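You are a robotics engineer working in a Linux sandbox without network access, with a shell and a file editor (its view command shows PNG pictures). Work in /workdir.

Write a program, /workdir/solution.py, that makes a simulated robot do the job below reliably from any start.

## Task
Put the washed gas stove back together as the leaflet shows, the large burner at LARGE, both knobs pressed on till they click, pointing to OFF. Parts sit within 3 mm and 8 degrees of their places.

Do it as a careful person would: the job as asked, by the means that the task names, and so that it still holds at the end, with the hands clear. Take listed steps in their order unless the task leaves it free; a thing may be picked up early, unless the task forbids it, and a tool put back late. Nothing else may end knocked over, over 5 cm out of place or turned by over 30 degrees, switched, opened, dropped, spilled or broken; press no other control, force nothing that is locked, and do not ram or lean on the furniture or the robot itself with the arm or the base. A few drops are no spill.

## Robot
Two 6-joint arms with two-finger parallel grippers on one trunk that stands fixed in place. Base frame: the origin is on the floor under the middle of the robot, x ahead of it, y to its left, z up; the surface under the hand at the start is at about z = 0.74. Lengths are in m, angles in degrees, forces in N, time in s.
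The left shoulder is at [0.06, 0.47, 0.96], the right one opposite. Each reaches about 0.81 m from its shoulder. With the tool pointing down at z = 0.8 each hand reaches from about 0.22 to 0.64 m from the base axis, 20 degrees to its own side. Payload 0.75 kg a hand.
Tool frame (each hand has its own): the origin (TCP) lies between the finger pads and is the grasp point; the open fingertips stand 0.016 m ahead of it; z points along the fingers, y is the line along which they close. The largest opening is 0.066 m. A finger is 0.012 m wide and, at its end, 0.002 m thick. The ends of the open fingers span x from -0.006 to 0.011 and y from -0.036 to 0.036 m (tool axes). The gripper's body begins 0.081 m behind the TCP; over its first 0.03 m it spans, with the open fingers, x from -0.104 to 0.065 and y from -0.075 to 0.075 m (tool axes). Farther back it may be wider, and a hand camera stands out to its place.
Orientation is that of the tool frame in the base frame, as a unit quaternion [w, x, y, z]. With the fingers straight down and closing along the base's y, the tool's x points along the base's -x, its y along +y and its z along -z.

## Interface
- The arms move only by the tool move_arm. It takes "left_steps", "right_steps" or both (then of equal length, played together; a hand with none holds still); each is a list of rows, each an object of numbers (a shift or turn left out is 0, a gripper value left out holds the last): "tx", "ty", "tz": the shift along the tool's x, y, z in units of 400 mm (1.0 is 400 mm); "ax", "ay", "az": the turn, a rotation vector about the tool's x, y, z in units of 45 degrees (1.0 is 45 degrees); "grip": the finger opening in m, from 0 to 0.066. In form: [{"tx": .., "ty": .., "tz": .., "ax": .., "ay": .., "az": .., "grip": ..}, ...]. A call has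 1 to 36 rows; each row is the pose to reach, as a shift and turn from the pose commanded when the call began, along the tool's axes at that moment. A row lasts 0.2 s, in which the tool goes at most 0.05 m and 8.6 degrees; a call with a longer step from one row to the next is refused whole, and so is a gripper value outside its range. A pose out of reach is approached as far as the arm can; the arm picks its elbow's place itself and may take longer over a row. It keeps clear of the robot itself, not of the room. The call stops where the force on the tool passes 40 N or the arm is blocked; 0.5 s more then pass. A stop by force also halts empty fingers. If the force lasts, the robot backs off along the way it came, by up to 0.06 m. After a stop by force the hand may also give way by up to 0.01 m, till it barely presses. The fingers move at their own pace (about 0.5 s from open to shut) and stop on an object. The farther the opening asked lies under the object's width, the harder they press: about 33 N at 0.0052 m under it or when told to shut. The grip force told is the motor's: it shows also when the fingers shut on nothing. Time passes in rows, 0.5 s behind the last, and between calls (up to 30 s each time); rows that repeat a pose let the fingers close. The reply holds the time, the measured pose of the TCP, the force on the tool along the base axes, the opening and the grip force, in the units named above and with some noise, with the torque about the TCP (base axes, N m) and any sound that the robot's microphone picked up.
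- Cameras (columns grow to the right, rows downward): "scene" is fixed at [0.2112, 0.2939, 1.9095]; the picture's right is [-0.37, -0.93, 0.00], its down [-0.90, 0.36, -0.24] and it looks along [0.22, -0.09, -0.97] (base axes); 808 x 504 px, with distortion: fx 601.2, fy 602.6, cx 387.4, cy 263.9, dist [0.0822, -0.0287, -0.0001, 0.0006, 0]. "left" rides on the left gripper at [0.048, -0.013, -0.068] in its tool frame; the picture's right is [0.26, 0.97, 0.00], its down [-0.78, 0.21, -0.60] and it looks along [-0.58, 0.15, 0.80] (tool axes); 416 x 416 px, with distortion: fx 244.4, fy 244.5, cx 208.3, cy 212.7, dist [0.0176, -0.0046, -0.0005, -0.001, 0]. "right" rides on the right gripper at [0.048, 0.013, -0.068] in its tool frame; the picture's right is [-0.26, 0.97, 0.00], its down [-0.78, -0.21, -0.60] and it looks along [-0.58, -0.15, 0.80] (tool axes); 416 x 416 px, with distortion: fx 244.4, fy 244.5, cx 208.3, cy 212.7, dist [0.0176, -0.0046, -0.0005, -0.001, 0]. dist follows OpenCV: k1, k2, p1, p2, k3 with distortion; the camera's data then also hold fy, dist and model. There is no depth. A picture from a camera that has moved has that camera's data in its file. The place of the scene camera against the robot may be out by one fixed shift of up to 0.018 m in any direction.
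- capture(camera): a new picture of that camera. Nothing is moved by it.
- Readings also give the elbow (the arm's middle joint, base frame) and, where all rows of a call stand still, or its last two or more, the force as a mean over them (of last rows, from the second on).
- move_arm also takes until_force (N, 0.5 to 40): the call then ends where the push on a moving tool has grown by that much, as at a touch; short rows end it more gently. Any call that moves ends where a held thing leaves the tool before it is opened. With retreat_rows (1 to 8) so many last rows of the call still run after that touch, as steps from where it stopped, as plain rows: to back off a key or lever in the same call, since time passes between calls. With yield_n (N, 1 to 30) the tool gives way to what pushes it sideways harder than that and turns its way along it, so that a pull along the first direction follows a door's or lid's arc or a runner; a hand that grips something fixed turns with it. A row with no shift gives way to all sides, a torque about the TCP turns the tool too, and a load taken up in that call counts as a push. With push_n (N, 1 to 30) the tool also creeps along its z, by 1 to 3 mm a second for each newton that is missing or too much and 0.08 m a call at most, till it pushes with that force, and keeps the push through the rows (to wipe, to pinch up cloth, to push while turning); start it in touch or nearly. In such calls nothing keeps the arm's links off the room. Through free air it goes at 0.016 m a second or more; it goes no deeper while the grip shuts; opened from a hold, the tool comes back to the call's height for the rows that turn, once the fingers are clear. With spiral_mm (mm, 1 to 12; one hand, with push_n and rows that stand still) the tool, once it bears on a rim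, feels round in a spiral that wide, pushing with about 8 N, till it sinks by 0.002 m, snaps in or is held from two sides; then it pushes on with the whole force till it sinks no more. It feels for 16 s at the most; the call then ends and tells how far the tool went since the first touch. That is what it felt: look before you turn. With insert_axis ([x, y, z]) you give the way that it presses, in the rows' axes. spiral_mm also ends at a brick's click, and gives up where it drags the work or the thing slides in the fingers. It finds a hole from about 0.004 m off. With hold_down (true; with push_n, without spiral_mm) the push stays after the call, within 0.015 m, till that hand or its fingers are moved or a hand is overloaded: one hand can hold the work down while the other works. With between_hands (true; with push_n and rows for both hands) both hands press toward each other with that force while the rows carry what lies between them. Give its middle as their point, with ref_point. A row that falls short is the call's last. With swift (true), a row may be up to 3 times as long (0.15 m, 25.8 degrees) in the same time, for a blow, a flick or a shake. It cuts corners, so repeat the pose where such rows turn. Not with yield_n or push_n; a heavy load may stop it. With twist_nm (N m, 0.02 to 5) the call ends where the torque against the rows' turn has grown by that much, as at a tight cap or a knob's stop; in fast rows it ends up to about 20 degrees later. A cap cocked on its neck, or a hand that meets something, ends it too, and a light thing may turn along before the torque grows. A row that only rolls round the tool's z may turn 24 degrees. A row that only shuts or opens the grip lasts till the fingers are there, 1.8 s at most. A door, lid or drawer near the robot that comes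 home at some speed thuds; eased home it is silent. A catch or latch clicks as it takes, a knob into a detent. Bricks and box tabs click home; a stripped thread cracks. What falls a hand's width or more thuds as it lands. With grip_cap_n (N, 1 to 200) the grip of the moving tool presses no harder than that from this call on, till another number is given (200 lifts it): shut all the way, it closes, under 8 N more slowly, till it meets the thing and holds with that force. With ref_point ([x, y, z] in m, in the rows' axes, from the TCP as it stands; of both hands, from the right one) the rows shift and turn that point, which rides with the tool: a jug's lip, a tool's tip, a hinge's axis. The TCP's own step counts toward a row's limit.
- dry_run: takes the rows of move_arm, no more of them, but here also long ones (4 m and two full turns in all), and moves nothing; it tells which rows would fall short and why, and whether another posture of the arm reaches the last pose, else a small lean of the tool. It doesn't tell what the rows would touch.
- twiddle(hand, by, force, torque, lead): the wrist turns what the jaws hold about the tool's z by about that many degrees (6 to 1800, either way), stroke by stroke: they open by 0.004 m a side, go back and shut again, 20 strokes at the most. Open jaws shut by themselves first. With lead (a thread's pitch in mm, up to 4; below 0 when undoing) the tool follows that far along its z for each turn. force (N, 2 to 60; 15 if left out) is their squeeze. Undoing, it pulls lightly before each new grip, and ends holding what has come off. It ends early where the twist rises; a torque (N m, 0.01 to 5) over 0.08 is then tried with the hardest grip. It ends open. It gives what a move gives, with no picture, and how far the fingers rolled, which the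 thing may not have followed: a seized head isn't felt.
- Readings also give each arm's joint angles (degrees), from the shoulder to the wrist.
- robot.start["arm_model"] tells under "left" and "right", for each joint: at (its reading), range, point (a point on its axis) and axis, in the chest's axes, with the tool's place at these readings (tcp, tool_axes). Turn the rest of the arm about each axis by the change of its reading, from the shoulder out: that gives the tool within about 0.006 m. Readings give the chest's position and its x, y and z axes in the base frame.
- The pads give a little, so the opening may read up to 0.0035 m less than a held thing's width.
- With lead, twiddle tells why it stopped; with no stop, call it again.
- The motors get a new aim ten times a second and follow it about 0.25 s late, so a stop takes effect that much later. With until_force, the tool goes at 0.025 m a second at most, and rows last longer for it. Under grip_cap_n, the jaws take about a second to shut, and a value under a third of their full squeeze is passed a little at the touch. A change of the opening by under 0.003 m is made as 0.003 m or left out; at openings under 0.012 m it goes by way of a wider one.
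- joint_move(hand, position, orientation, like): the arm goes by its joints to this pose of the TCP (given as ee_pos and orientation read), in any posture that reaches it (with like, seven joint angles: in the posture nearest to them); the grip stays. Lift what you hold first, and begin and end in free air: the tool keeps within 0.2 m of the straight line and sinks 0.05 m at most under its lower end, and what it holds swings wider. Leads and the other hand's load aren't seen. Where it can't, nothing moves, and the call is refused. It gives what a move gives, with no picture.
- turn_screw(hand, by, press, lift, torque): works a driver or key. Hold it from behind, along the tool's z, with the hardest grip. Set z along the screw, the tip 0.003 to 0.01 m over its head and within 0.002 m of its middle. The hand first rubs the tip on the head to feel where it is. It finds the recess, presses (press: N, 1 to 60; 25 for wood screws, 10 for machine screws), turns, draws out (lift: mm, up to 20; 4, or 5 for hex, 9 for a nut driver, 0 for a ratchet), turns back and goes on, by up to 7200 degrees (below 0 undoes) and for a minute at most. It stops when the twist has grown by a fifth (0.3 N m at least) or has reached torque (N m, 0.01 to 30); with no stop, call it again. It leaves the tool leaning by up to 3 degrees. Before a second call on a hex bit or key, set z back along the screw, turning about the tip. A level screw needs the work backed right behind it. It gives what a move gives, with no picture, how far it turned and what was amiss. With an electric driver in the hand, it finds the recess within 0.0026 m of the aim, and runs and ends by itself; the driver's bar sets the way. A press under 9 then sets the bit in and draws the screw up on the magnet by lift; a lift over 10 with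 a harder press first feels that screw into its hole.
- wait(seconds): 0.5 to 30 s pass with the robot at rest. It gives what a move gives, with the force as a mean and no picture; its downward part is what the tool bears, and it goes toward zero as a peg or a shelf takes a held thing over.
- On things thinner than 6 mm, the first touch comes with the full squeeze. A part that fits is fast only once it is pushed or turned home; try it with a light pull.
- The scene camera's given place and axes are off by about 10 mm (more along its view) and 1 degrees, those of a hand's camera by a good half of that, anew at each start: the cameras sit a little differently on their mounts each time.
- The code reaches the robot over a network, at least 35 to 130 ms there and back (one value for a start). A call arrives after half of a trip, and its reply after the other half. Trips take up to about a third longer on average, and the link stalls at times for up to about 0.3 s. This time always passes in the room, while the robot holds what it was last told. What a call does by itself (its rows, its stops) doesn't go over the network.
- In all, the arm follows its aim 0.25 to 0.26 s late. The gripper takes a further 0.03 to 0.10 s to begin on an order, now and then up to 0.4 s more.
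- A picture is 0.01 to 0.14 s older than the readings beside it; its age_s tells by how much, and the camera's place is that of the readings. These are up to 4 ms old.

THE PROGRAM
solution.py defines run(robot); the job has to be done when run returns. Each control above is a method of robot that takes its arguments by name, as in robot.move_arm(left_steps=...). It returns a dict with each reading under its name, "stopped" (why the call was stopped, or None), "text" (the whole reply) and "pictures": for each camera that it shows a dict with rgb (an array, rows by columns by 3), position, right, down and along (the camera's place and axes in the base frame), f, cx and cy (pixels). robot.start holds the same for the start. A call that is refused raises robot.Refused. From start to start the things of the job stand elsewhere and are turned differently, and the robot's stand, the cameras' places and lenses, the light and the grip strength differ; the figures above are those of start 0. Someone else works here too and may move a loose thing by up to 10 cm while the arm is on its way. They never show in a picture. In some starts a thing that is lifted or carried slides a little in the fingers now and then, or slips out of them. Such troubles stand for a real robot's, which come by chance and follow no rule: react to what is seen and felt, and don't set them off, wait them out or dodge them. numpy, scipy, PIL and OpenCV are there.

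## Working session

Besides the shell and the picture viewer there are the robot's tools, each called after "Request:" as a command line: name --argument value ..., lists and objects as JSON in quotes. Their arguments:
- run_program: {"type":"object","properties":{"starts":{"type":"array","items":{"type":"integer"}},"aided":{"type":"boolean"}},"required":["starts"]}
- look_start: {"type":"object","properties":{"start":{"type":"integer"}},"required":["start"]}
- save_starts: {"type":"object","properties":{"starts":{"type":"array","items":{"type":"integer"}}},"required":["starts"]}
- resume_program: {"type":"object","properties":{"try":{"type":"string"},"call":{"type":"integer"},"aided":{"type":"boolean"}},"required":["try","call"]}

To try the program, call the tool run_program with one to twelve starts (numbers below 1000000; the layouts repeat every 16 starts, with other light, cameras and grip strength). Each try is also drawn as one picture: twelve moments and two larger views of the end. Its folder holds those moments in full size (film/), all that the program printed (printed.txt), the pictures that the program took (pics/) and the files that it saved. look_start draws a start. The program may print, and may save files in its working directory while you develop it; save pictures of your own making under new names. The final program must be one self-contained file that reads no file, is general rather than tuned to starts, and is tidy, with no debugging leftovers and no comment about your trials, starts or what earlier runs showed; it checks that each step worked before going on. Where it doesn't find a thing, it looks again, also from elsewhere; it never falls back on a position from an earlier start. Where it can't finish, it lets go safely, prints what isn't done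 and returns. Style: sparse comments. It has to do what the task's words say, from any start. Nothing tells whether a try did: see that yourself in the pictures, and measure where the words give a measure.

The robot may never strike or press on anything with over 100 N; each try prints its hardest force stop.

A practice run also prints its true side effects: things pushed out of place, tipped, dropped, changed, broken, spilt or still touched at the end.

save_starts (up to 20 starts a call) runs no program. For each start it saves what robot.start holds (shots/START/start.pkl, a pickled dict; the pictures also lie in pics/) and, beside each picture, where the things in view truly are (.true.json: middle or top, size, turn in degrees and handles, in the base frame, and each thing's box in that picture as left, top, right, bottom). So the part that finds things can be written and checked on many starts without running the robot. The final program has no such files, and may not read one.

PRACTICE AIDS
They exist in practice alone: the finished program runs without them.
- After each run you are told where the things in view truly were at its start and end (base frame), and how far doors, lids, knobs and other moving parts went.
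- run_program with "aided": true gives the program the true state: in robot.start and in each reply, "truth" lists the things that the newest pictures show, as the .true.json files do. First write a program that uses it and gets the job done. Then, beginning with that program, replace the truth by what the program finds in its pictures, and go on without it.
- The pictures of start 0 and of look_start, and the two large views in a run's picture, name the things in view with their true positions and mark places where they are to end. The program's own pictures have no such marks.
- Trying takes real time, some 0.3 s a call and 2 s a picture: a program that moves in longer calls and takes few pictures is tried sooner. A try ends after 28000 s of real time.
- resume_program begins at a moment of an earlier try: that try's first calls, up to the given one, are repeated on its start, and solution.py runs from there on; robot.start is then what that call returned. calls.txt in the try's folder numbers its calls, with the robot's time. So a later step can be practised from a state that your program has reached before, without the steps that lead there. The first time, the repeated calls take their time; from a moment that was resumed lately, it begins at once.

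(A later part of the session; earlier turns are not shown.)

```bash
cd /workdir; cat src/b_vision.py
```

```text
# ---------------------------------------------------------------- fitting outlines
# A scene is a list of (body, pose in the camera's frame).

class Picture:
    def __init__(self, data):
        self.rgb = np.asarray(data["rgb"])
        self.size = np.array(self.rgb.shape[1::-1])
        U, _, V = np.linalg.svd(np.stack([data["right"], data["down"], data["along"]], 1))
        self.T = pose(U @ V, data["position"])
        self.K = np.array([[data["f"], 0, data["cx"]], [0, data.get("fy", data["f"]), data["cy"]], [0, 0, 1.0]])
        self.dist = np.array(data.get("dist", np.zeros(5)), float)
        r, g, b = cv2.split(cv2.GaussianBlur(self.rgb.astype(np.float32), (0, 0), 0.7))
        total = r + g + b
        self.look = np.dstack([total / 300, 2 * (r - b) / (total + 40), 3 * (r - g) / (total + 40)])

    def pixels(self, X):
        z = np.maximum(X[..., 2], 1e-3)
        x, y = np.clip(X[..., 0] / z, -1.3, 1.3), np.clip(X[..., 1] / z, -1.3, 1.3)
        k1, k2, p1, p2, k3 = self.dist
        r2 = x * x + y * y
        g = 1 + r2 * (k1 + r2 * (k2 + r2 * k3))
        u, v = x * g + 2 * p1 * x * y + p2 * (r2 + 2 * x * x), y * g + p1 * (r2 + 2 * y * y) + 2 * p2 * x * y
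        return np.stack([self.K[0, 0] * u + self.K[0, 2], self.K[1, 1] * v + self.K[1, 2]], -1)

    def rays(self, uv):
        xy = cv2.undistortPoints(np.asarray(uv, float).reshape(-1, 1, 2), self.K, self.dist).reshape(-1, 2)
        return np.c_[xy, np.ones(len(xy))]

    def within(self, uv, border=4):
        return ((uv > border) & (uv < self.size - 1 - border)).all(-1)


def sample(image, uv):
    return cv2.remap(image, uv.astype(np.float32), None, cv2.INTER_LINEAR, borderMode=cv2.BORDER_REPLICATE)


def cast(scene, rays):
    depth, material = np.full(len(rays), np.inf), np.full(len(rays), ANY)
    for body, T in scene:
        eye, d = inv(T)[:3, 3], rays @ T[:3, :3]
        for solid in body:
            t = solid.hit(eye, d)
            nearer = t < depth
            depth[nearer], material[nearer] = t[nearer], solid.material
    return depth, material


def strength(change, jump):
    """How well a change of look answers an expected one. Gloss can reverse it, so any edge counts a little."""
    return np.maximum((change * jump).sum(-1), 0.5 * np.linalg.norm(change, axis=-1) - 0.01)


class Outline:
    """The edge points of one body that should show, with the change of look across each."""

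    def __init__(self, pic, scene, index):
        body, T = scene[index]
        eye = inv(T)[:3, 3]
        P, steps = map(np.vstack, zip(*(solid.edges(eye) for solid in body)))
        X = apply(T, P)
        uv = pic.pixels(X)
        along = (pic.pixels(apply(T, P + 0.01 * steps)) - uv) * 100
        length = np.linalg.norm(along, axis=1) + 1e-9
        normal, jump = np.c_[-along[:, 1], along[:, 0]] / length[:, None], np.zeros_like(P)
        k = np.flatnonzero((X[:, 2] > 0.02) & pic.within(uv))
        if len(k):
            rays = np.vstack([X[k] / X[k, 2:], pic.rays(uv[k] + 0.25 * normal[k]), pic.rays(uv[k] - 0.25 * normal[k])])
            depth, material = (a.reshape(3, -1) for a in cast(scene, rays))
            jump[k] = LOOK[material[1]] - LOOK[material[2]]
            k = k[(depth[0] > X[k, 2] - 0.6 * MM) & (np.linalg.norm(jump[k], axis=1) > 0.25)]
        self.index, self.P, self.uv, self.normal = index, P[k], uv[k], normal[k]
        self.jump = jump[k] / (jump[k] ** 2).sum(1)[:, None]
        self.span = np.minimum(length[k] / 2.5, 1)

    def seek(self, pic, reach):
        """Finds the best edge within `reach` pixels across each point."""
        s = np.arange(-reach - 1, reach + 1.01, 0.5)
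        line = self.uv[:, None] + s[None, :, None] * self.normal[:, None]
        side = self.normal[:, None, ::-1] * [1, -1]
        profile = sum(sample(pic.look, line + a * side) for a in (-1, 0, 1)) / 3
        g, s = strength(profile[:, 2:] - profile[:, :-2], self.jump[:, None]), s[1:-1]
        peaks = g[:, 1:-1] * ((g[:, 1:-1] >= g[:, 2:]) & (g[:, 1:-1] > g[:, :-2]))
        rows, j = np.arange(len(g)), np.argmax(peaks * np.exp(-0.7 * (s[1:-1] / reach) ** 2), 1)
        a, b, c = g[rows, j], g[rows, j + 1], g[rows, j + 2]
        offset = s[j + 1] + 0.25 * np.clip((a - c) / np.minimum(a - 2 * b + c, -1e-6), -1, 1)
        self.found = self.uv + offset[:, None] * self.normal
        self.weight = np.clip(peaks[rows, j] / 0.15 - 0.25, 0, 1) * self.span

    def misfit(self, pic, scene):
        return ((pic.pixels(apply(scene[self.index][1], self.P)) - self.found) * self.normal).sum(1)


def turns_about(axis, angles, centre=(0, 0, 0)):
    return [shift(*centre) @ nudge(np.r_[0, 0, 0, np.multiply(axis, a * DEG)]) @ inv(shift(*centre)) for a in angles]


def scan(pic, scene, index, shifts, turns=(np.eye(4),), blur=1.5):
    """Tries a body at all shifts and turns, given in its own frame; gives the best move."""
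    soft = cv2.GaussianBlur(pic.look, (0, 0), blur)
    gx, gy = (cv2.Sobel(soft, -1, *k, scale=0.3 * blur) for k in ((1, 0), (0, 1)))
    body, T = scene[index]
    best, move = -1.0, np.eye(4)
    for turn in turns:
        o = Outline(pic, scene[:index] + [(body, T @ turn)] + scene[index + 1:], index)
        if len(o.P) < 8:
            continue
        k = slice(None, None, 1 + len(o.P) // 250)
        uv = pic.pixels(apply(T, apply(turn, o.P[k])[None] + shifts[:, None]))
        change = sample(gx, uv) * o.normal[k, :1] + sample(gy, uv) * o.normal[k, 1:]
        g = np.clip(strength(change, o.jump[k]), 0, 0.5) * pic.within(uv, 1)
        score = g @ o.span[k] / (o.span[k].sum() + 5)
        if score.max() > best:
            best, move = score.max(), shift(*shifts[score.argmax()]) @ turn
    return move


class Fit:
    """Robust fit of the parameters x of build(x), a scene whose first `count` bodies are measured.

    sigma: the prior's spread for each parameter, or a square root of its covariance;
    match[i]: share of body i's outline that lies on an edge; seen[i]: length of that outline.
    """

    def __init__(self, pic, build, sigma, count=1, reaches=(6, 4, 3, 2)):
        unit, root = np.eye(len(sigma)), sigma if sigma.ndim == 2 else np.diag(sigma)
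        u, H = np.zeros(len(sigma)), unit
        for reach in reaches:
            self.match, self.seen = np.zeros(count), np.zeros(count)
            scene = build(root @ u)
            outlines = [o for o in (Outline(pic, scene, i) for i in range(count)) if len(o.P)]
            if not outlines:
                break
            for o in outlines:
                o.seek(pic, reach)

            def misfit(u):
                scene = build(root @ u)
                return np.concatenate([o.misfit(pic, scene) for o in outlines])

            r, weight = misfit(u), np.concatenate([o.weight for o in outlines])
            J = np.stack([(misfit(u + 1e-3 * e) - r) * 1e3 for e in unit], 1)
            step = np.zeros(len(u))
            for scale in np.geomspace(reach, max(0.6, reach / 5), 6):
                w = weight / (1 + ((r + J @ step) / scale) ** 2) ** 2 / 1.2 ** 2
                H = J.T @ (J * w[:, None]) + unit
                step = -np.linalg.solve(H, J.T @ (w * r) + u)
            u = u + step
            scene = build(root @ u)
            for o in outlines:
                self.seen[o.index] = o.span.sum()
                self.match[o.index] = o.weight @ (np.abs(o.misfit(pic, scene)) < 1) / (o.span.sum() + 3)
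        self.x, self.cov = root @ u, root @ np.linalg.inv(H) @ root.T
        self.scene = build(self.x)


def fit_body(pic, body, T, others, sigma, reaches=(6, 4, 3, 2)):
    """Refines the pose T (camera frame) of one body among others that stay."""
    fit = Fit(pic, lambda x: [(body, T @ nudge(x))] + others, sigma, 1, reaches)
    return fit.scene[0][1], fit


def find_stove(pic, camera, others):
    """Finds the two blue dots of the deck; the bigger one marks LARGE. Gives (match, pose, side)."""
    blue = (pic.look[..., 1] < -0.36) & (pic.look[..., 0] > 0.35)
    _, _, stats, centres = cv2.connectedComponentsWithStats(blue.astype(np.uint8))
    dots = []
    for area, uv in sorted(zip(stats[1:, 4], centres[1:]), key=lambda d: -d[0])[:6]:
        ray = camera[:3, :3] @ pic.rays(uv)[0]
        if ray[2] < -0.1:
            depth = (BOARD_Z + DECK - camera[2, 3]) / ray[2]
            dots.append((camera[:3, 3] + ray * depth, area * depth ** 2 / -ray[2]))
    best = 0.0, None, 1
    for left, left_area in dots:
        for right, right_area in dots:
            d = left - right
            if abs(np.linalg.norm(d) - 2 * DOT_Y * MM) < 0.04:
                large = 1 if left_area > right_area else -1
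                T = pose(rz(np.arctan2(-d[0], d[1]) / DEG), (left + right) / 2) @ shift(-SPINDLE_X * MM)
                T, fit = fit_body(pic, stove_model(large), inv(camera) @ T, others + [(TABLE, inv(camera) @ T)],
                                  spread(10, 10, 15, 1.5, 1.5, 2), (8, 6, 4, 3, 2))
                best = max(best, (fit.match[0], camera @ T, large), key=lambda b: b[0])
    return best


class TopView:
    """A picture laid flat on a level plane, with what each spot looks like."""
    CELL = 2 * MM

    def __init__(self, pic, camera, z, others):
        self.xs, self.ys = np.arange(0.16, 1.0, self.CELL), np.arange(-0.7, 0.9, self.CELL)
        X = apply(inv(camera), np.stack(np.broadcast_arrays(self.xs[:, None], self.ys[None], z), -1))
        uv = pic.pixels(X)
        shown = (X[..., 2] > 0.03) & pic.within(uv, 2)
        coarse = grid(np.arange(0, pic.size[0], 4.0), np.arange(0, pic.size[1], 4.0))
        hidden = np.isfinite(cast(others, pic.rays(coarse))[0]).reshape(-1, len(np.arange(0, pic.size[0], 4)))
        shown &= sample(cv2.dilate(hidden.astype(np.float32), np.ones((3, 3))), uv / 4) < 0.5
        bright, warm, _ = cv2.split(sample(pic.look, uv))
        bluish = shown & (warm < 0.06) & (bright > 0.6)
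        light, tint = (np.median(bright[bluish]), np.median(warm[bluish])) if bluish.sum() > 500 else (1.15, -0.08)
        black = np.clip((0.62 - bright / light) / 0.15, 0, 1)
        brass = np.clip((warm - tint - 0.55) / 0.2, 0, 1) * (bright > 0.35 * light)
        alu = np.clip((warm - tint - 0.07) / 0.08, 0, 1) * (1 - black) * (1 - brass)
        self.maps = {m: (v * shown).astype(np.float32) for m, v in ((BLACK, black), (BRASS, brass), (ALU, alu))}
        self.board = (shown * np.clip(1 - black - brass - alu, 0, 1)).astype(np.float32)

    def mean_over(self, image, inner, outer):
        n = int(outer / self.CELL) + 1
        r = np.hypot(*np.mgrid[-n:n + 1, -n:n + 1]) * self.CELL
        ring = ((r >= inner) & (r <= outer)).astype(np.float32)
        return cv2.filter2D(image, -1, ring / ring.sum(), borderType=cv2.BORDER_CONSTANT)

    def candidates(self, kind, count=5):
        """Spots where a disc or ring of the part's colour and size lies, best first."""
        own, r = self.maps[kind.material], kind.radius
        inner = {SUPPORT: 0.061, PAN: 0.02}.get(kind, 0.012 if kind in RINGS else 0)
        score = self.mean_over(own, inner, r - MM) - self.mean_over(own, r + 3 * MM, r + 9 * MM)
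        if kind is SUPPORT:
            score -= self.mean_over(own, 0.02, 0.055)
        score *= np.clip(0.4 + self.mean_over(self.board, r + 3 * MM, r + 15 * MM), 0, 1)
        spots = []
        while len(spots) < count and score.max() > 0.2:
            i, j = np.unravel_index(score.argmax(), score.shape)
            spots.append((score[i, j], self.xs[i], self.ys[j]))
            cv2.circle(score, (int(j), int(i)), int(r / self.CELL), 0, -1)
        return spots


def home_in(pic, kind, T, others, across, sigma, heights=(0,), turns=None):
    """Searches `across` mm round a part's pose T (camera frame), at each height, and keeps the best fit."""
    if turns is None:
        turns = turns_about(UP, np.arange(0, kind.period or 1, 7.5 if kind is SUPPORT else 15))
    far = T[2, 3] > 0.5
    cell = max(1.5, 1.25 * T[2, 3] / pic.K[0, 0] / MM)
    steps = np.arange(-across, across + 0.1, cell)
    sigma = sigma * [1, 1, 1, 1, 1, 1 if kind.period else 0]
    fits = []
    for height in heights:
        move = scan(pic, [(kind.body, T)] + others, 0, grid(steps, steps, [height]) * MM, turns, 1.0 if far else 1.5)
        fits.append(fit_body(pic, kind.body, T @ move, others, sigma, (3, 2, 2) if far else (6, 4, 3, 2)))
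    return max(fits, key=lambda f: f[1].match[0])


def find_parts(pic, camera, z, others, backdrop, kinds=KINDS):
    """All parts that stand on the plane at height z, as (score, kind, pose), best first."""
    view, found = TopView(pic, camera, z + 0.014, others + [(TABLE[1:], T) for _, T in backdrop]), []
    for kind in kinds:
        for score, x, y in view.candidates(kind):
            T, fit = home_in(pic, kind, inv(camera) @ shift(x, y, z), others + backdrop, 9, spread(5, 5, 2, 0.3, 0.3, 8))
            if fit.match[0] > 0.4 and fit.seen[0] > 10:
                found.append((fit.match[0] + score, kind, level(camera @ T)))
    kept = []
    for score, kind, T in sorted(found, key=lambda f: -f[0]):
        if all(np.linalg.norm((T - U)[:2, 3]) > 0.75 * (kind.radius + k.radius) for _, k, U in kept):
            kept.append((score, kind, T))
    return kept
```

```bash
cd /workdir; cat src/c_arm.py src/d_plan.py
```

```text
# ---------------------------------------------------------------- arms

UPPER, FORE, HAND = np.hypot(0.3, 0.05955), 0.3, 0.2
BEND = np.arctan2(0.05955, 0.3) / DEG
WRIST_TO_TOOL = ry(-90) @ pointing(0, 0)
RANGE = np.array([(-110, 110), (-60, 66), (26, 150), (-110, 110), (14, 120), (-168, 168)])


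def frames(q):
    """Origin and axes of the shoulder, elbow, wrist and tool, from the shoulder."""
    waist = rz(q[0])
    elbow = waist @ ry(q[1] + BEND)[:, 2] * UPPER
    forearm = waist @ ry(q[1] + q[2] - 90) @ rx(q[3])
    wrist = elbow + forearm[:, 0] * FORE
    tool = forearm @ ry(q[4]) @ rx(q[5]) @ WRIST_TO_TOOL
    return pose(waist), pose(forearm, elbow), pose(forearm, wrist), pose(tool, wrist + tool[:, 2] * HAND)


def sag(q):
    """How far each joint comes to rest from its command under the arm's weight, in degrees."""
    waist, elbow, wrist, tool = frames(q)
    weight = apply(tool, [-0.03, 0, -0.1])

    def lever(point, axis):
        return np.cross(weight - point, [0, 0, -1.0]) @ axis

    return np.array([0, 0.25 + 1.8 * np.hypot(*wrist[:2, 3]), 1.25 * lever(elbow[:3, 3], waist[:3, 1]),
                     5.5 * lever(wrist[:3, 3], wrist[:3, 0]), 2.0 * lever(wrist[:3, 3], wrist[:3, 1]), 0])


def hand_points(side, opening):
    """Points on the outside of a hand, in its tool frame: fingers first."""
    w = opening / MM / 2
    fingers = [(x, s * (w + 2 + 19.6 * f), 16 - 46 * f) for s in (1, -1) for f in (0, 0.25, 0.5, 0.8, 1.2, 1.7)
               for x in (-2.2 - 16 * f, 7.8 + 9.4 * f)]
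    camera = grid((46, 64), (-15 * side - 9, -15 * side + 9), (-86, -70))
    body = grid((-28, 28), (-75, -38, 0, 38, 75), (-81, -111))
    back = np.vstack([grid((-104,), (-21, 21), (-96, -125)), grid((-35, 35), (-35, 35), (-150, -200, -235))])
    return np.vstack([fingers, camera, body, back]) * MM


class Arm:
    """One arm. Poses are true ones, as far as the joint offsets have been calibrated."""

    def __init__(self, robot, name):
        self.robot, self.name, self.side = robot, name, 1 if name == "left" else -1
        self.shoulder = np.array([0.06, 0.47 * self.side, 0.96])
        self.offsets, self.held, self.hold = np.zeros(6), None, None
        # For each joint: (droop beyond sag(), friction) in degrees, and their covariance.
        self.give = np.c_[np.zeros(6), [0.25, 0.65, 0.5, 0.15, 0.15, 0.35]]
        self.doubt = np.tile(np.diag([0.02, 0.02]), (6, 1, 1))
        self.take(robot.start)
        self.command = self.read
        self.given_mount = self.mount = inv(self.read) @ Picture(robot.start["pictures"][name]).T

    def forward(self, q):
        return shift(*self.shoulder) @ frames(q)[3]

    def inverse(self, T):
        w = T[:3, 3] - HAND * T[:3, 2] - self.shoulder
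        d = min(np.linalg.norm(w), UPPER + FORE - 1e-6)
        bend = np.arccos((d * d - UPPER ** 2 - FORE ** 2) / (2 * UPPER * FORE))
        rise = np.arctan2(np.hypot(w[0], w[1]), w[2]) - np.arctan2(FORE * np.sin(bend), UPPER + FORE * np.cos(bend))
        q = np.array([np.arctan2(w[1], w[0]), rise, bend]) / DEG + [0, -BEND, BEND]
        W = (rz(q[0]) @ ry(q[1] + q[2] - 90)).T @ T[:3, :3] @ WRIST_TO_TOOL.T
        wrist = np.arctan2(W[1, 0], -W[2, 0]), np.arccos(np.clip(W[0, 0], -1, 1)), np.arctan2(W[0, 1], W[0, 2])
        return np.r_[q, np.array(wrist) / DEG]

    def slack(self, T):
        """Degrees that the joint nearest to its limit has to spare."""
        q = self.inverse(T) - self.offsets
        return min((q - RANGE[:, 0]).min(), (RANGE[:, 1] - q).min())

    def take(self, reply):
        w, *xyz = reply[self.name + "_orientation"]
        self.read = pose(Rotation.from_quat([*xyz, w]).as_matrix(), reply[self.name + "_ee_pos"])
        self.opening = reply[self.name + "_gripper_width"]
        self.reply = reply

    @property
    def q(self):
        return self.inverse(self.read) + self.offsets

    @property
    def pose(self):
        return self.forward(self.q)

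    def look(self):
        """A new picture and where its camera stands."""
        pic = Picture(self.robot.capture(camera=self.name)["pictures"][self.name])
        self.read = pic.T @ inv(self.given_mount)
        return pic, self.pose @ self.mount

    def fingers(self):
        return finger_model(self.opening), inv(self.mount)

    def send(self, commands, grip=None, **options):
        """Plays commanded poses, with rows put in where a step would be too long."""
        rows, last = [], self.command
        for T in commands:
            step = inv(last) @ T
            n = int(max(np.linalg.norm(step[:3, 3]) / 0.047, np.linalg.norm(rotvec(step[:3, :3])) / (8.2 * DEG))) + 1
            rows += [between(last, T, (k + 1) / n) for k in range(n)]
            last = T
        while rows:
            part, rows, steps = rows[:36], rows[36:], []
            for T in part:
                D = inv(self.command) @ T
                values = np.r_[D[:3, 3] / 0.4, rotvec(D[:3, :3]) / (45 * DEG)]
                steps.append(dict(zip(("tx", "ty", "tz", "ax", "ay", "az"), map(float, values))))
                if grip is not None:
                    steps[-1]["grip"] = float(grip)
            self.take(self.robot.move_arm(**{self.name + "_steps": steps}, **options))
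            self.command = part[-1]
            if self.reply["stopped"] or "out of reach" in self.reply["text"]:
                self.command = self.read
                return False
        return True

    def aim(self, q, heading=0):
        """The command under which the joints stop at q when they come the way of `heading`."""
        return self.forward(q - self.offsets - sag(q) - self.give[:, 0] + self.give[:, 1] * heading)

    def jump(self, T):
        """Goes to T by the robot's own joint move, which also fixes the commanded pose."""
        T = self.aim(self.inverse(T))
        *xyz, w = map(float, Rotation.from_matrix(T[:3, :3]).as_quat())
        self.take(self.robot.joint_move(hand=self.name, position=[float(v) for v in T[:3, 3]], orientation=[w, *xyz]))
        self.command = T

    def learn(self, q, heading):
        """Kalman update of droop and friction from where the joints stopped short of q."""
        error = self.q - q
        for j in np.flatnonzero((np.abs(heading) == 1) & (np.abs(error) < 1.5)):
            h, P = np.array([1, -heading[j]]), self.doubt[j] + np.diag([(j > 0) * 0.002, 0.0002])
            gain = P @ h / (h @ P @ h + (0.08, 0.15, 0.22, 0.2, 0.25, 0.25)[j] ** 2)
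            self.give[j] += gain * error[j]
            self.doubt[j] = P - np.outer(gain, h @ P)

    def follow(self, path, grip=None, touching=False):
        """Runs through joint angles, each joint led by its friction, and relaxes at the end."""
        rows, last, heading = [], self.q, np.zeros(6)
        for q in path:
            heading = np.clip((q - last) * len(path) / 0.03, -1, 1)
            rows.append(self.aim(q, heading))
            last = q
        if not self.send(rows + [rows[-1]] * 2 + [self.aim(last)], grip):
            raise Miss("the %s arm was stopped" % self.name)
        if not touching:
            self.learn(last, heading)

    def line(self, A, B, step):
        n = int(max(np.linalg.norm((B - A)[:3, 3]) / step, np.linalg.norm(rotvec(A[:3, :3].T @ B[:3, :3])) / DEG / 4)) + 1
        return [self.inverse(between(A, B, (k + 1) / n)) for k in range(n)]

    def points(self):
        """The outside of the hand and of what it holds."""
        points = hand_points(self.side, 0.066)
        if self.held:
            kind = self.held.kind
            a = np.arange(0, 2 * np.pi, np.pi / 6)
            points = np.vstack([points, apply(self.hold, np.c_[np.cos(a), np.sin(a), 0 * a] * kind.radius)])
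        return points

    def raised(self, T, floor):
        return shift(z=max(0.0, floor - apply(T, self.points())[:, 2].min())) @ T

    def travel(self, T, floor, grip=None):
        """Rises, crosses to T with everything above the height `floor`, and sinks to T."""
        start, points = self.pose, self.points()
        A, B = self.raised(start, floor), self.raised(T, floor)
        path = self.line(start, A, 0.012) if A[2, 3] > start[2, 3] + 2 * MM else []
        qa, qb = self.inverse(A), self.inverse(B)
        n = int(max(np.abs(qb - qa).max() / 4.5, np.linalg.norm((B - A)[:3, 3]) / 0.022)) + 2
        for f in np.arange(1, n + 1) / n:
            q = qa + (qb - qa) * f * f * (3 - 2 * f)
            X = apply(self.forward(q), points)
            lowest = X[X[:, 2].argmin()]
            q[1] -= max(0.0, floor - lowest[2]) / np.linalg.norm((lowest - self.shoulder)[:2]) / DEG
            path.append(q)
        self.follow(path + (self.line(B, T, 0.012) if B[2, 3] > T[2, 3] + 0.1 * MM else []), grip)

    def joints_for(self, T, point, within):
        """Joint angles that bring `point` of the tool to its place in T and stir as few joints as may be."""
        now, q, goal = self.q, self.inverse(T), apply(T, point)
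        for j in (3, 5):
            if abs(q[j] - now[j]) < 1.2:
                q[j] = now[j]
        for _ in range(4):
            here = apply(self.forward(q), point)
            J = np.stack([apply(self.forward(q + 0.01 * e), point) - here for e in np.eye(6)[:3]], 1) * 100
            q[:3] += np.clip(np.linalg.solve(J.T @ J + 1e-9 * np.eye(3), J.T @ (goal - here)), -2, 2)
        if abs(q[0] - now[0]) * DEG * np.linalg.norm((goal - self.shoulder)[:2]) < 0.7 * within:
            q[0] = now[0]
        stay = np.r_[q[0], now[1], now[2], q[3], now[4], q[5]]
        off = apply(self.forward(stay), point) - goal
        pitch = (q - now)[[1, 2, 4]].sum()
        return stay if np.hypot(*off[:2]) < within and abs(off[2]) < 2 * within and abs(pitch) < 1 else q

    def steer(self, T, point, within=0.8 * MM, tries=4, touching=False):
        """Goes a short way, and again until the readings put `point` within reach of its place."""
        if self.slack(T) < -8:
            raise Miss("the %s arm cannot reach there" % self.name)
        for _ in range(tries):
            start, q = self.q, self.joints_for(T, point, within)
            if np.allclose(q, start):
                return
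            path = self.line(self.pose, self.forward(q), 0.006)
            for k, row in enumerate(path):
                row[[0, 3, 5]] = (start + (q - start) * (k + 1) / len(path))[[0, 3, 5]]
            self.follow(path, touching=touching)

    def grip(self, opening):
        if not self.send([self.command] * 3, opening):
            raise Miss("the %s hand was stopped" % self.name)
# ---------------------------------------------------------------- the bench and the ways across it

PAD = np.array([2.5, 0, 11]) * MM
TILTS = (0, 10, 18, 24, 30, 35, 40, 45, 50, 54)


class Part:
    def __init__(self, kind, T):
        self.kind, self.T = kind, T


def grip_pose(grip, tilt):
    """The tool in the frame of the part that it holds."""
    tips, azimuth, lean = grip
    R = rx(lean) @ pointing(azimuth, tilt)
    return pose(R, tips + UP * (5 * np.cos(tilt * DEG) + 7 * np.sin(tilt * DEG)) * MM - R @ PAD)


class Bench:
    """Where the stove, the loose parts and the parts fitted on each side are."""

    def __init__(self, stove, large):
        self.stove, self.large, self.body = stove, large, stove_model(large)
        self.loose, self.fitted = [], {1: [], -1: []}

    def parts(self, skip=()):
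        return [p for p in self.loose + self.fitted[1] + self.fitted[-1] if p not in skip]

    def scenery(self, view, skip=()):
        things = [(self.body, self.stove), (TABLE, self.stove)] + [(p.kind.body, p.T) for p in self.parts(skip)]
        return [(body, view @ T) for body, T in things]

    def seat(self, kind, side):
        x = SPINDLE_X if kind is KNOB else JET_X
        return self.stove @ pose(rz(45 if kind is SUPPORT else 0), (x * MM, side * BURNER_Y * MM, kind.seat))

    def ceiling(self, skip=()):
        """A height at which a hand clears everything on the bench."""
        return max([self.stove[2, 3] + 0.017] + [p.T[2, 3] + p.kind.height for p in self.parts(skip)]) + 0.022

    def room(self, X, skip=(), deck=True):
        """How near the points X come to anything but the board."""
        S = apply(inv(self.stove), X) / MM
        gaps = [np.maximum(X[:, 0] - 0.19, X[:, 2] - 0.84),
                np.maximum(0.78 * (LEAFLET_X - S[:, 0]) + 0.62 * (S[:, 2] + DECK / MM), np.abs(S[:, 1]) - 215) * MM]
        if deck:
            gaps.append((np.abs(S) - [HALF_DEPTH + 8, HALF_WIDTH, 0] + np.minimum(S, 0) * [0, 0, 2]).max(1) * MM)
        for x, radius in ((JET_X, 14), (SPINDLE_X, 11)):
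            gaps.append(np.maximum(np.hypot(S[:, 0] - x, np.abs(S[:, 1]) - BURNER_Y) - radius, S[:, 2] - 17) * MM)
        for p in self.parts(skip):
            d = X - p.T[:3, 3]
            gaps.append(np.maximum(np.hypot(d[:, 0], d[:, 1]) - p.kind.radius, d[:, 2] - p.kind.height))
        return min(g.min() for g in gaps)

    def stance(self, arm, part, T, grip):
        """The best of the equal ways to hold a part at T by `grip`: (cost, turn about its axis)."""
        kind = part.kind
        points, best = hand_points(arm.side, kind.opening), (np.inf, 0)
        skip = [part] + [p for p in self.parts() if np.linalg.norm((p.T - T)[:2, 3]) < 0.012]
        on_deck = T[2, 3] > self.stove[2, 3] - 0.01
        if on_deck:
            points = points[24:]
        lift = shift(z=max(0.03, self.ceiling([part]) - T[2, 3]))
        for turn in np.arange(0, 360, kind.period or 10):
            tool = T @ pose(rz(turn)) @ grip
            slack = arm.slack(tool)
            if slack > 0:
                slack = min(slack, arm.slack(lift @ tool))
            if slack > 0:
                room = self.room(apply(tool, points), skip, not on_deck)
                if room > 3 * MM:
                    q = arm.inverse(tool)
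                    cost = 12 / (slack + 3) + 0.01 / min(room, 0.03) + (q[3] / 90) ** 2 + (q[5] / 200) ** 2
                    best = min(best, (cost, turn))
        return best

    def holds(self, arms, part, T, tilts):
        """All ways to hold a part at T, as (cost, arm, grip), best first."""
        found = []
        for arm in arms:
            for tilt in tilts:
                for grip in (grip_pose(g, tilt) for g in part.kind.grips):
                    found.append((self.stance(arm, part, T, grip)[0] + ((tilt - 18) / 25) ** 2, arm, grip))
        return sorted((h for h in found if h[0] < np.inf), key=lambda h: h[0])

    def extend(self, holds, part, T):
        """The best of some holds if the part is to be held at T as well."""
        best = np.inf, None, None
        for cost, arm, grip in holds:
            if cost < best[0]:
                best = min(best, (cost + self.stance(arm, part, T, grip)[0], arm, grip), key=lambda h: h[0])
        return best

    def free_spots(self, part):
        """Places on the board where a part can be put down, with their gap to the next thing."""
        r, spots = part.kind.radius, []
        step = max(0.02, 0.06 - r) if part.kind is not SUPPORT else 0.04
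        for x, y in grid(np.arange(-0.29 + r, 0.1, step), np.arange(-0.43 + r, 0.43 - r, step)):
            T = self.stove @ shift(x, y, -DECK)
            gap = self.room(T[None, :3, 3], [part]) - r
            if gap > 0.008 and x < -HALF_DEPTH * MM or gap > 0.04:
                spots.append((gap, T))
        return spots

    def plan(self, arms, part, goal):
        """The next leg on a part's way to its goal: (cost of the whole way, arm, grip, where it ends)."""
        last = self.holds(arms, part, goal, TILTS[2:])
        best = *self.extend(last, part, part.T), goal
        if best[0] > 6 and last:
            first = self.holds(arms, part, part.T, TILTS)[:6]
            for gap, spot in self.free_spots(part):
                for turn in np.arange(0, part.kind.period, 30) if part.kind.period else (0,):
                    T = spot @ pose(rz(turn))
                    cost = self.extend(last[:4], part, T)[0] + 0.015 / min(gap, 0.03)
                    if cost + 1 < best[0]:
                        more, arm, grip = self.extend(first, part, T)
                        best = min(best, (cost + more, arm, grip, T), key=lambda b: b[0])
        return best
```

```bash
cd /workdir; cat src/e_job.py
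```

```text
# ---------------------------------------------------------------- the job

# Views of the stove for calibration: turn from the straight way, tilt, distance.
VIEWS = ((0, 8, 0.31), (-28, 0, 0.26), (28, 4, 0.27), (0, 26, 0.31), (10, -8, 0.21), (-14, 16, 0.23))


def twist(T):
    return np.r_[T[:3, 3], rotvec(T[:3, :3])]


class Track:
    """The move that takes the bench to where an arm sees it, and its covariance about a seat."""

    def __init__(self):
        self.error, self.cov, self.fresh = np.eye(4), np.diag(spread(3, 3, 1.5, 0.5, 0.5, 0.5) ** 2), True


class Job:
    def __init__(self, robot):
        self.robot, self.arms = robot, [Arm(robot, "left"), Arm(robot, "right")]
        self.bench = self.eye = None
        self.views, self.out = [], None

    # ------------------------------------------------------------ getting ready

    @staticmethod
    def rest_pose(arm):
        return pose(pointing(50 * arm.side, 0), arm.shoulder + [0.16, 0.19 * arm.side, 0.05])

    def park(self):
        if self.out:
            self.out.travel(self.rest_pose(self.out), self.bench.ceiling() + 0.02)
            self.out = None

    def use(self, arm):
        if self.out is not arm:
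            self.park()
        self.out = arm

    def scene_picture(self):
        return Picture(self.robot.capture(camera="scene")["pictures"]["scene"])

    def find_fingers(self, arm):
        """Corrects the hand camera's place on the hand by the fingers that it sees."""
        pic = arm.look()[0]
        body, T = arm.fingers()
        steps = np.arange(-14, 14.1, 1.4) * MM
        T = T @ scan(pic, [(body, T)], 0, grid(steps, steps, steps), blur=2.5)
        T, fit = fit_body(pic, body, T, [], spread(10, 10, 10, 0.3, 0.3, 0.3), (10, 6, 4, 3))
        if fit.match[0] > 0.5:
            arm.mount = inv(T)

    def start_up(self):
        for arm in self.arms:
            arm.jump(self.rest_pose(arm))
            arm.grip(0.066)
        pic = self.scene_picture()
        match, stove, large = find_stove(pic, pic.T, [])
        if match < 0.3:
            raise Miss("the stove was not found")
        self.bench = Bench(level(stove), large)
        self.bench.stove[2, 3] = BOARD_Z + DECK
        self.first_guess = self.bench.stove.copy()
        for arm in self.arms:
            self.calibrate(arm)
        self.park()
        self.eye = self.bench.stove @ inv(stove) @ pic.T

    def calibrate(self, arm):
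        """Looks at the stove from several postures and finds the offsets of the arm's joints."""
        self.use(arm)
        for turn, tilt, distance in VIEWS:
            target = apply(self.bench.stove, [-0.03, 0.06 * arm.side, 0])
            way = target - arm.shoulder
            T = pose(pointing(np.arctan2(way[1], way[0]) / DEG + turn, tilt))
            T[:3, 3] = target - apply(T @ arm.mount, [0, 0, distance])
            T[2, 3] = max(T[2, 3], 0.91)
            for _ in range(30):
                if arm.slack(T) < 8 and arm.inverse(T)[2] < 60:
                    T[:2, 3] -= 0.01 * way[:2] / np.linalg.norm(way[:2])
            if arm.slack(T) < 5:
                continue
            arm.travel(T, 0.89)
            if not any(a is arm for a, *_ in self.views):
                self.find_fingers(arm)
            pic, camera = arm.look()
            scene = self.bench.scenery(inv(camera)) + [arm.fingers()]
            body, T = scene[0]
            steps = np.arange(-54, 55, 3) * MM
            T = T @ scan(pic, scene, 0, grid(steps, steps, [0]), turns_about(UP, np.arange(-6, 7, 2)), 3.0)
            fit = Fit(pic, lambda x: [(body, T @ nudge(x)), (TABLE, T @ nudge(x)), arm.fingers()],
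                      spread(20, 20, 20, 4, 4, 4), 1, (14, 10, 6, 4, 3, 2))
            if fit.match[0] > 0.5 and fit.seen[0] > 100:
                self.views.append((arm, arm.inverse(arm.read), fit.scene[0][1], fit.cov))
                self.solve_offsets()
        if sum(a is arm for a, *_ in self.views) < 2:
            raise Miss("the %s hand could not make out the stove" % arm.name)

    def solve_offsets(self):
        play = np.diag(spread(1, 1, 1, 0.3, 0.3, 0.3) ** 2)
        weights = [np.linalg.cholesky(np.linalg.inv(cov + play)).T for *_, cov in self.views]
        prior = np.r_[np.full(12, 2.5), 0.02, 0.02, 1.0]

        def stove_at(x):
            return self.first_guess @ pose(rz(x[14]), (x[12], x[13], 0))

        def misfit(u):
            x = u * prior
            out = [u]
            for (arm, q, T, _), W in zip(self.views, weights):
                camera = arm.forward(q + x[:12].reshape(2, 6)[self.arms.index(arm)]) @ arm.mount
                out.append(W @ twist(inv(camera @ T) @ stove_at(x)))
            return np.concatenate(out)

        x = least_squares(misfit, np.zeros(15), loss="soft_l1", f_scale=2).x * prior
        self.arms[0].offsets, self.arms[1].offsets = x[:6], x[6:12]
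        self.bench.stove = stove_at(x)

    def survey(self):
        """Finds the loose parts in a new picture of the scene camera."""
        self.park()
        bench, pic = self.bench, self.scene_picture()
        bench.loose = []
        scene = bench.scenery(inv(self.eye))
        found = find_parts(pic, self.eye, BOARD_Z, scene[:1] + scene[2:], scene[1:2])
        for kind in KINDS:
            wanted = sum(step.count(kind) for step in STEPS) - sum(p.kind is kind for p in bench.parts())
            bench.loose += [Part(kind, T) for _, k, T in found if k is kind][:wanted]

    # ------------------------------------------------------------ taking a part

    def sight(self, arm, part, across):
        """Measures a lying part with the hand camera."""
        pic, camera = arm.look()
        others = self.bench.scenery(inv(camera), [part]) + [arm.fingers()]
        turns = turns_about(UP, np.arange(-20, 21, 10) if part.kind.period and across > 8 else (0,))
        T, fit = home_in(pic, part.kind, inv(camera) @ part.T, others, across, spread(4, 4, 3, 1, 1, 6),
                         (-4, 0, 4) if across > 8 else (-2.5, 0, 2.5), turns)
        if fit.match[0] < 0.3:
            raise Miss("the %s is not where it was" % part.kind.name)
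        return level(camera @ T)

    def pick(self, arm, part, grip):
        bench, kind = self.bench, part.kind
        self.use(arm)
        grip = pose(rz(bench.stance(arm, part, part.T, grip)[1])) @ grip
        floor = bench.ceiling()
        arm.travel(arm.raised(shift(z=0.05) @ part.T @ grip, BOARD_Z + 0.075), floor, kind.opening)
        part.T = self.sight(arm, part, 18)
        arm.steer(shift(z=0.022) @ part.T @ grip, PAD, 1.5 * MM, 2)
        for look in range(5):
            part.T = self.sight(arm, part, 5)
            off = apply(arm.pose, PAD) - apply(part.T @ grip, PAD)
            if np.hypot(*off[:2]) < 1.8 * MM and abs(off[2]) < (0.7 + 0.6 * look) * MM:
                break
            arm.steer(part.T @ grip, PAD, 0.7 * MM, 3, part.kind is PAN)
        else:
            raise Miss("the fingers did not get round the " + kind.name)
        arm.grip(0.0)
        arm.held, arm.hold = part, inv(arm.pose) @ part.T
        if not -4.5 * MM < arm.opening - kind.width < 3 * MM:
            raise Miss("the fingers did not close on the " + kind.name)
        arm.steer(shift(z=0.03) @ arm.pose, PAD, 3 * MM, 1)
        self.check_hold(arm)

    def check_hold(self, arm):
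        """Measures how the part sits in the fingers."""
        pic, camera = arm.look()
        part = arm.held
        others = self.bench.scenery(inv(camera), [part]) + [arm.fingers()]
        tool = inv(arm.hold)
        hinge = np.cross(UP, tool[:3, 1]) if part.kind is PAN else tool[:3, 1]
        turns = turns_about(hinge, np.arange(-16, 17, 4), apply(tool, PAD))
        T, fit = home_in(pic, part.kind, inv(arm.mount) @ arm.hold, others, 3, spread(3, 3, 3, 4, 4, 4),
                         (-2.5, 0), turns)
        if fit.match[0] < 0.3:
            raise Miss("the %s is not in the fingers" % part.kind.name)
        arm.hold = arm.mount @ T

    # ------------------------------------------------------------ fitting a part

    def watch(self, arm, part, side, track):
        """Fits stove, fitted parts and `part` to a new picture; gives the part's pose on the bench."""
        bench, (pic, camera) = self.bench, arm.look()
        stack = [p for p in bench.fitted[side] if (p.kind is KNOB) == (part.kind is KNOB)]
        centre = bench.seat(part.kind, side)
        view = inv(camera) @ track.error
        if track.fresh:
            steps = np.arange(-6, 6.1, 1) * MM
            move = scan(pic, bench.scenery(view, [part]) + [arm.fingers()], 0, grid(steps, steps, [0]))
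            view = view @ bench.stove @ move @ inv(bench.stove)
        own = inv(arm.mount) @ arm.hold if arm.held else view @ part.T

        def moved(x):
            return view @ centre @ nudge(x[:6]) @ inv(centre)

        def build(x):
            V = moved(x)
            below = [(p.kind.body, V @ shift(*x[12 + 2 * k:14 + 2 * k]) @ p.T) for k, p in enumerate(stack)]
            rest = bench.scenery(V, stack + [part])
            return [(part.kind.body, own @ nudge(x[6:12])), rest[0]] + below + rest[1:] + [arm.fingers()]

        root = np.diag(np.r_[np.zeros(6), spread(2, 2, 2, 2, 2, 3 if part.kind.period else 0),
                             np.full(2 * len(stack), 0.5 * MM)])
        root[:6, :6] = np.linalg.cholesky(track.cov)
        fit = Fit(pic, build, root, 2 + len(stack), (7, 5, 3, 2))
        if fit.match[0] < 0.3:
            raise Miss("the %s is not where it should be" % part.kind.name)
        for k, p in enumerate(stack):
            p.T = shift(*fit.x[12 + 2 * k:14 + 2 * k]) @ p.T
        if arm.held:
            arm.hold = arm.mount @ fit.scene[0][1]
        track.error, track.fresh = camera @ moved(fit.x), False
        track.cov = fit.cov[:6, :6] + np.diag(spread(0.6, 0.6, 0.4, 0.2, 0.2, 0.2) ** 2)
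        return inv(moved(fit.x)) @ fit.scene[0][1]

    def guide(self, kind, side):
        """The seat of a part, centred on the fitted part that guides it."""
        seat = self.bench.seat(kind, side)
        for p in self.bench.fitted[side]:
            if kind in RINGS and p.kind in BASES or kind in CAPS and p.kind in RINGS or (kind, p.kind) == (SUPPORT, PAN):
                seat[:2, 3] = p.T[:2, 3]
        return seat

    def fit_part(self, arm, part, side):
        bench, kind = self.bench, part.kind
        seat = self.guide(kind, side)
        turn = pose(rz(bench.stance(arm, part, seat, inv(arm.hold))[1]))
        arm.travel(shift(z=kind.entry + 0.035) @ seat @ turn @ inv(arm.hold), bench.ceiling([part]))
        self.check_hold(arm)
        track, lowered = Track(), False
        for _ in range(10):
            T = self.watch(arm, part, side, track)
            seat = self.guide(kind, side) @ turn
            off = (inv(seat) @ T)[:3, 3]
            miss, height = np.hypot(*off[:2]), off[2]
            if lowered and height < min(4 * MM, kind.entry - 2 * MM) and miss < 3.5 * MM:
                break
            goal, foot = track.error @ seat @ inv(arm.hold), arm.hold[:3, 3]
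            lowered = height < kind.entry - 2 * MM and miss < 3 * MM or height < kind.entry + 7 * MM and miss < 0.9 * MM
            if lowered:
                arm.steer(shift(z=-4 * MM) @ goal, foot, tries=1, touching=True)
            elif height > kind.entry + 0.025:
                arm.steer(shift(z=kind.entry + 0.016) @ goal, foot, tries=2)
            else:
                arm.steer(shift(z=kind.entry + 3.5 * MM) @ goal, foot, 0.5 * MM, 5)
        if kind is KNOB:
            self.press(arm)
        part.T = T
        self.let_go(arm)
        T = self.watch(arm, part, side, track)
        part.T = level(T)
        part.T[2, 3] = seat[2, 3]
        bench.loose.remove(part)
        bench.fitted[side].append(part)

    def press(self, arm):
        down = arm.pose[:3, :3].T @ [0, 0, -1.0]
        arm.send([arm.command] * 5, push_n=22, spiral_mm=3, insert_axis=[float(v) for v in down])
        arm.command = arm.read

    def let_go(self, arm):
        kind = arm.held.kind
        arm.grip(kind.opening)
        arm.held = None
        arm.steer(shift(z=0.025) @ arm.pose, PAD, 3 * MM, 1, touching=True)

    def put_down(self, arm, part, spot):
        turn = pose(rz(self.bench.stance(arm, part, spot, inv(arm.hold))[1]))
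        T = spot @ turn @ inv(arm.hold)
        arm.travel(shift(z=0.012) @ T, self.bench.ceiling([part]))
        arm.steer(shift(z=-0.003) @ T, arm.hold[:3, 3], tries=1, touching=True)
        part.T = spot @ turn
        self.let_go(arm)

    def do_step(self, kind, side):
        bench = self.bench
        for _ in range(4):
            part = max((p for p in bench.loose if p.kind is kind), key=lambda p: p.T[1, 3] * side)
            goal = bench.seat(kind, side)
            _, arm, grip, end = bench.plan(self.arms, part, goal)
            try:
                self.pick(arm, part, grip)
            except Miss as miss:
                print(miss)
                if arm.held:
                    raise
                self.survey()
                continue
            if end is goal:
                return self.fit_part(arm, part, side)
            self.put_down(arm, part, end)
        raise Miss("gave up")


def run(robot):
    job = Job(robot)
    job.start_up()
    job.survey()
    for kinds in STEPS:
        for kind, side in zip(kinds, (job.bench.large, -job.bench.large)):
            try:
                job.do_step(kind, side)
            except Miss as miss:
                print(miss)
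                return
    job.park()
```

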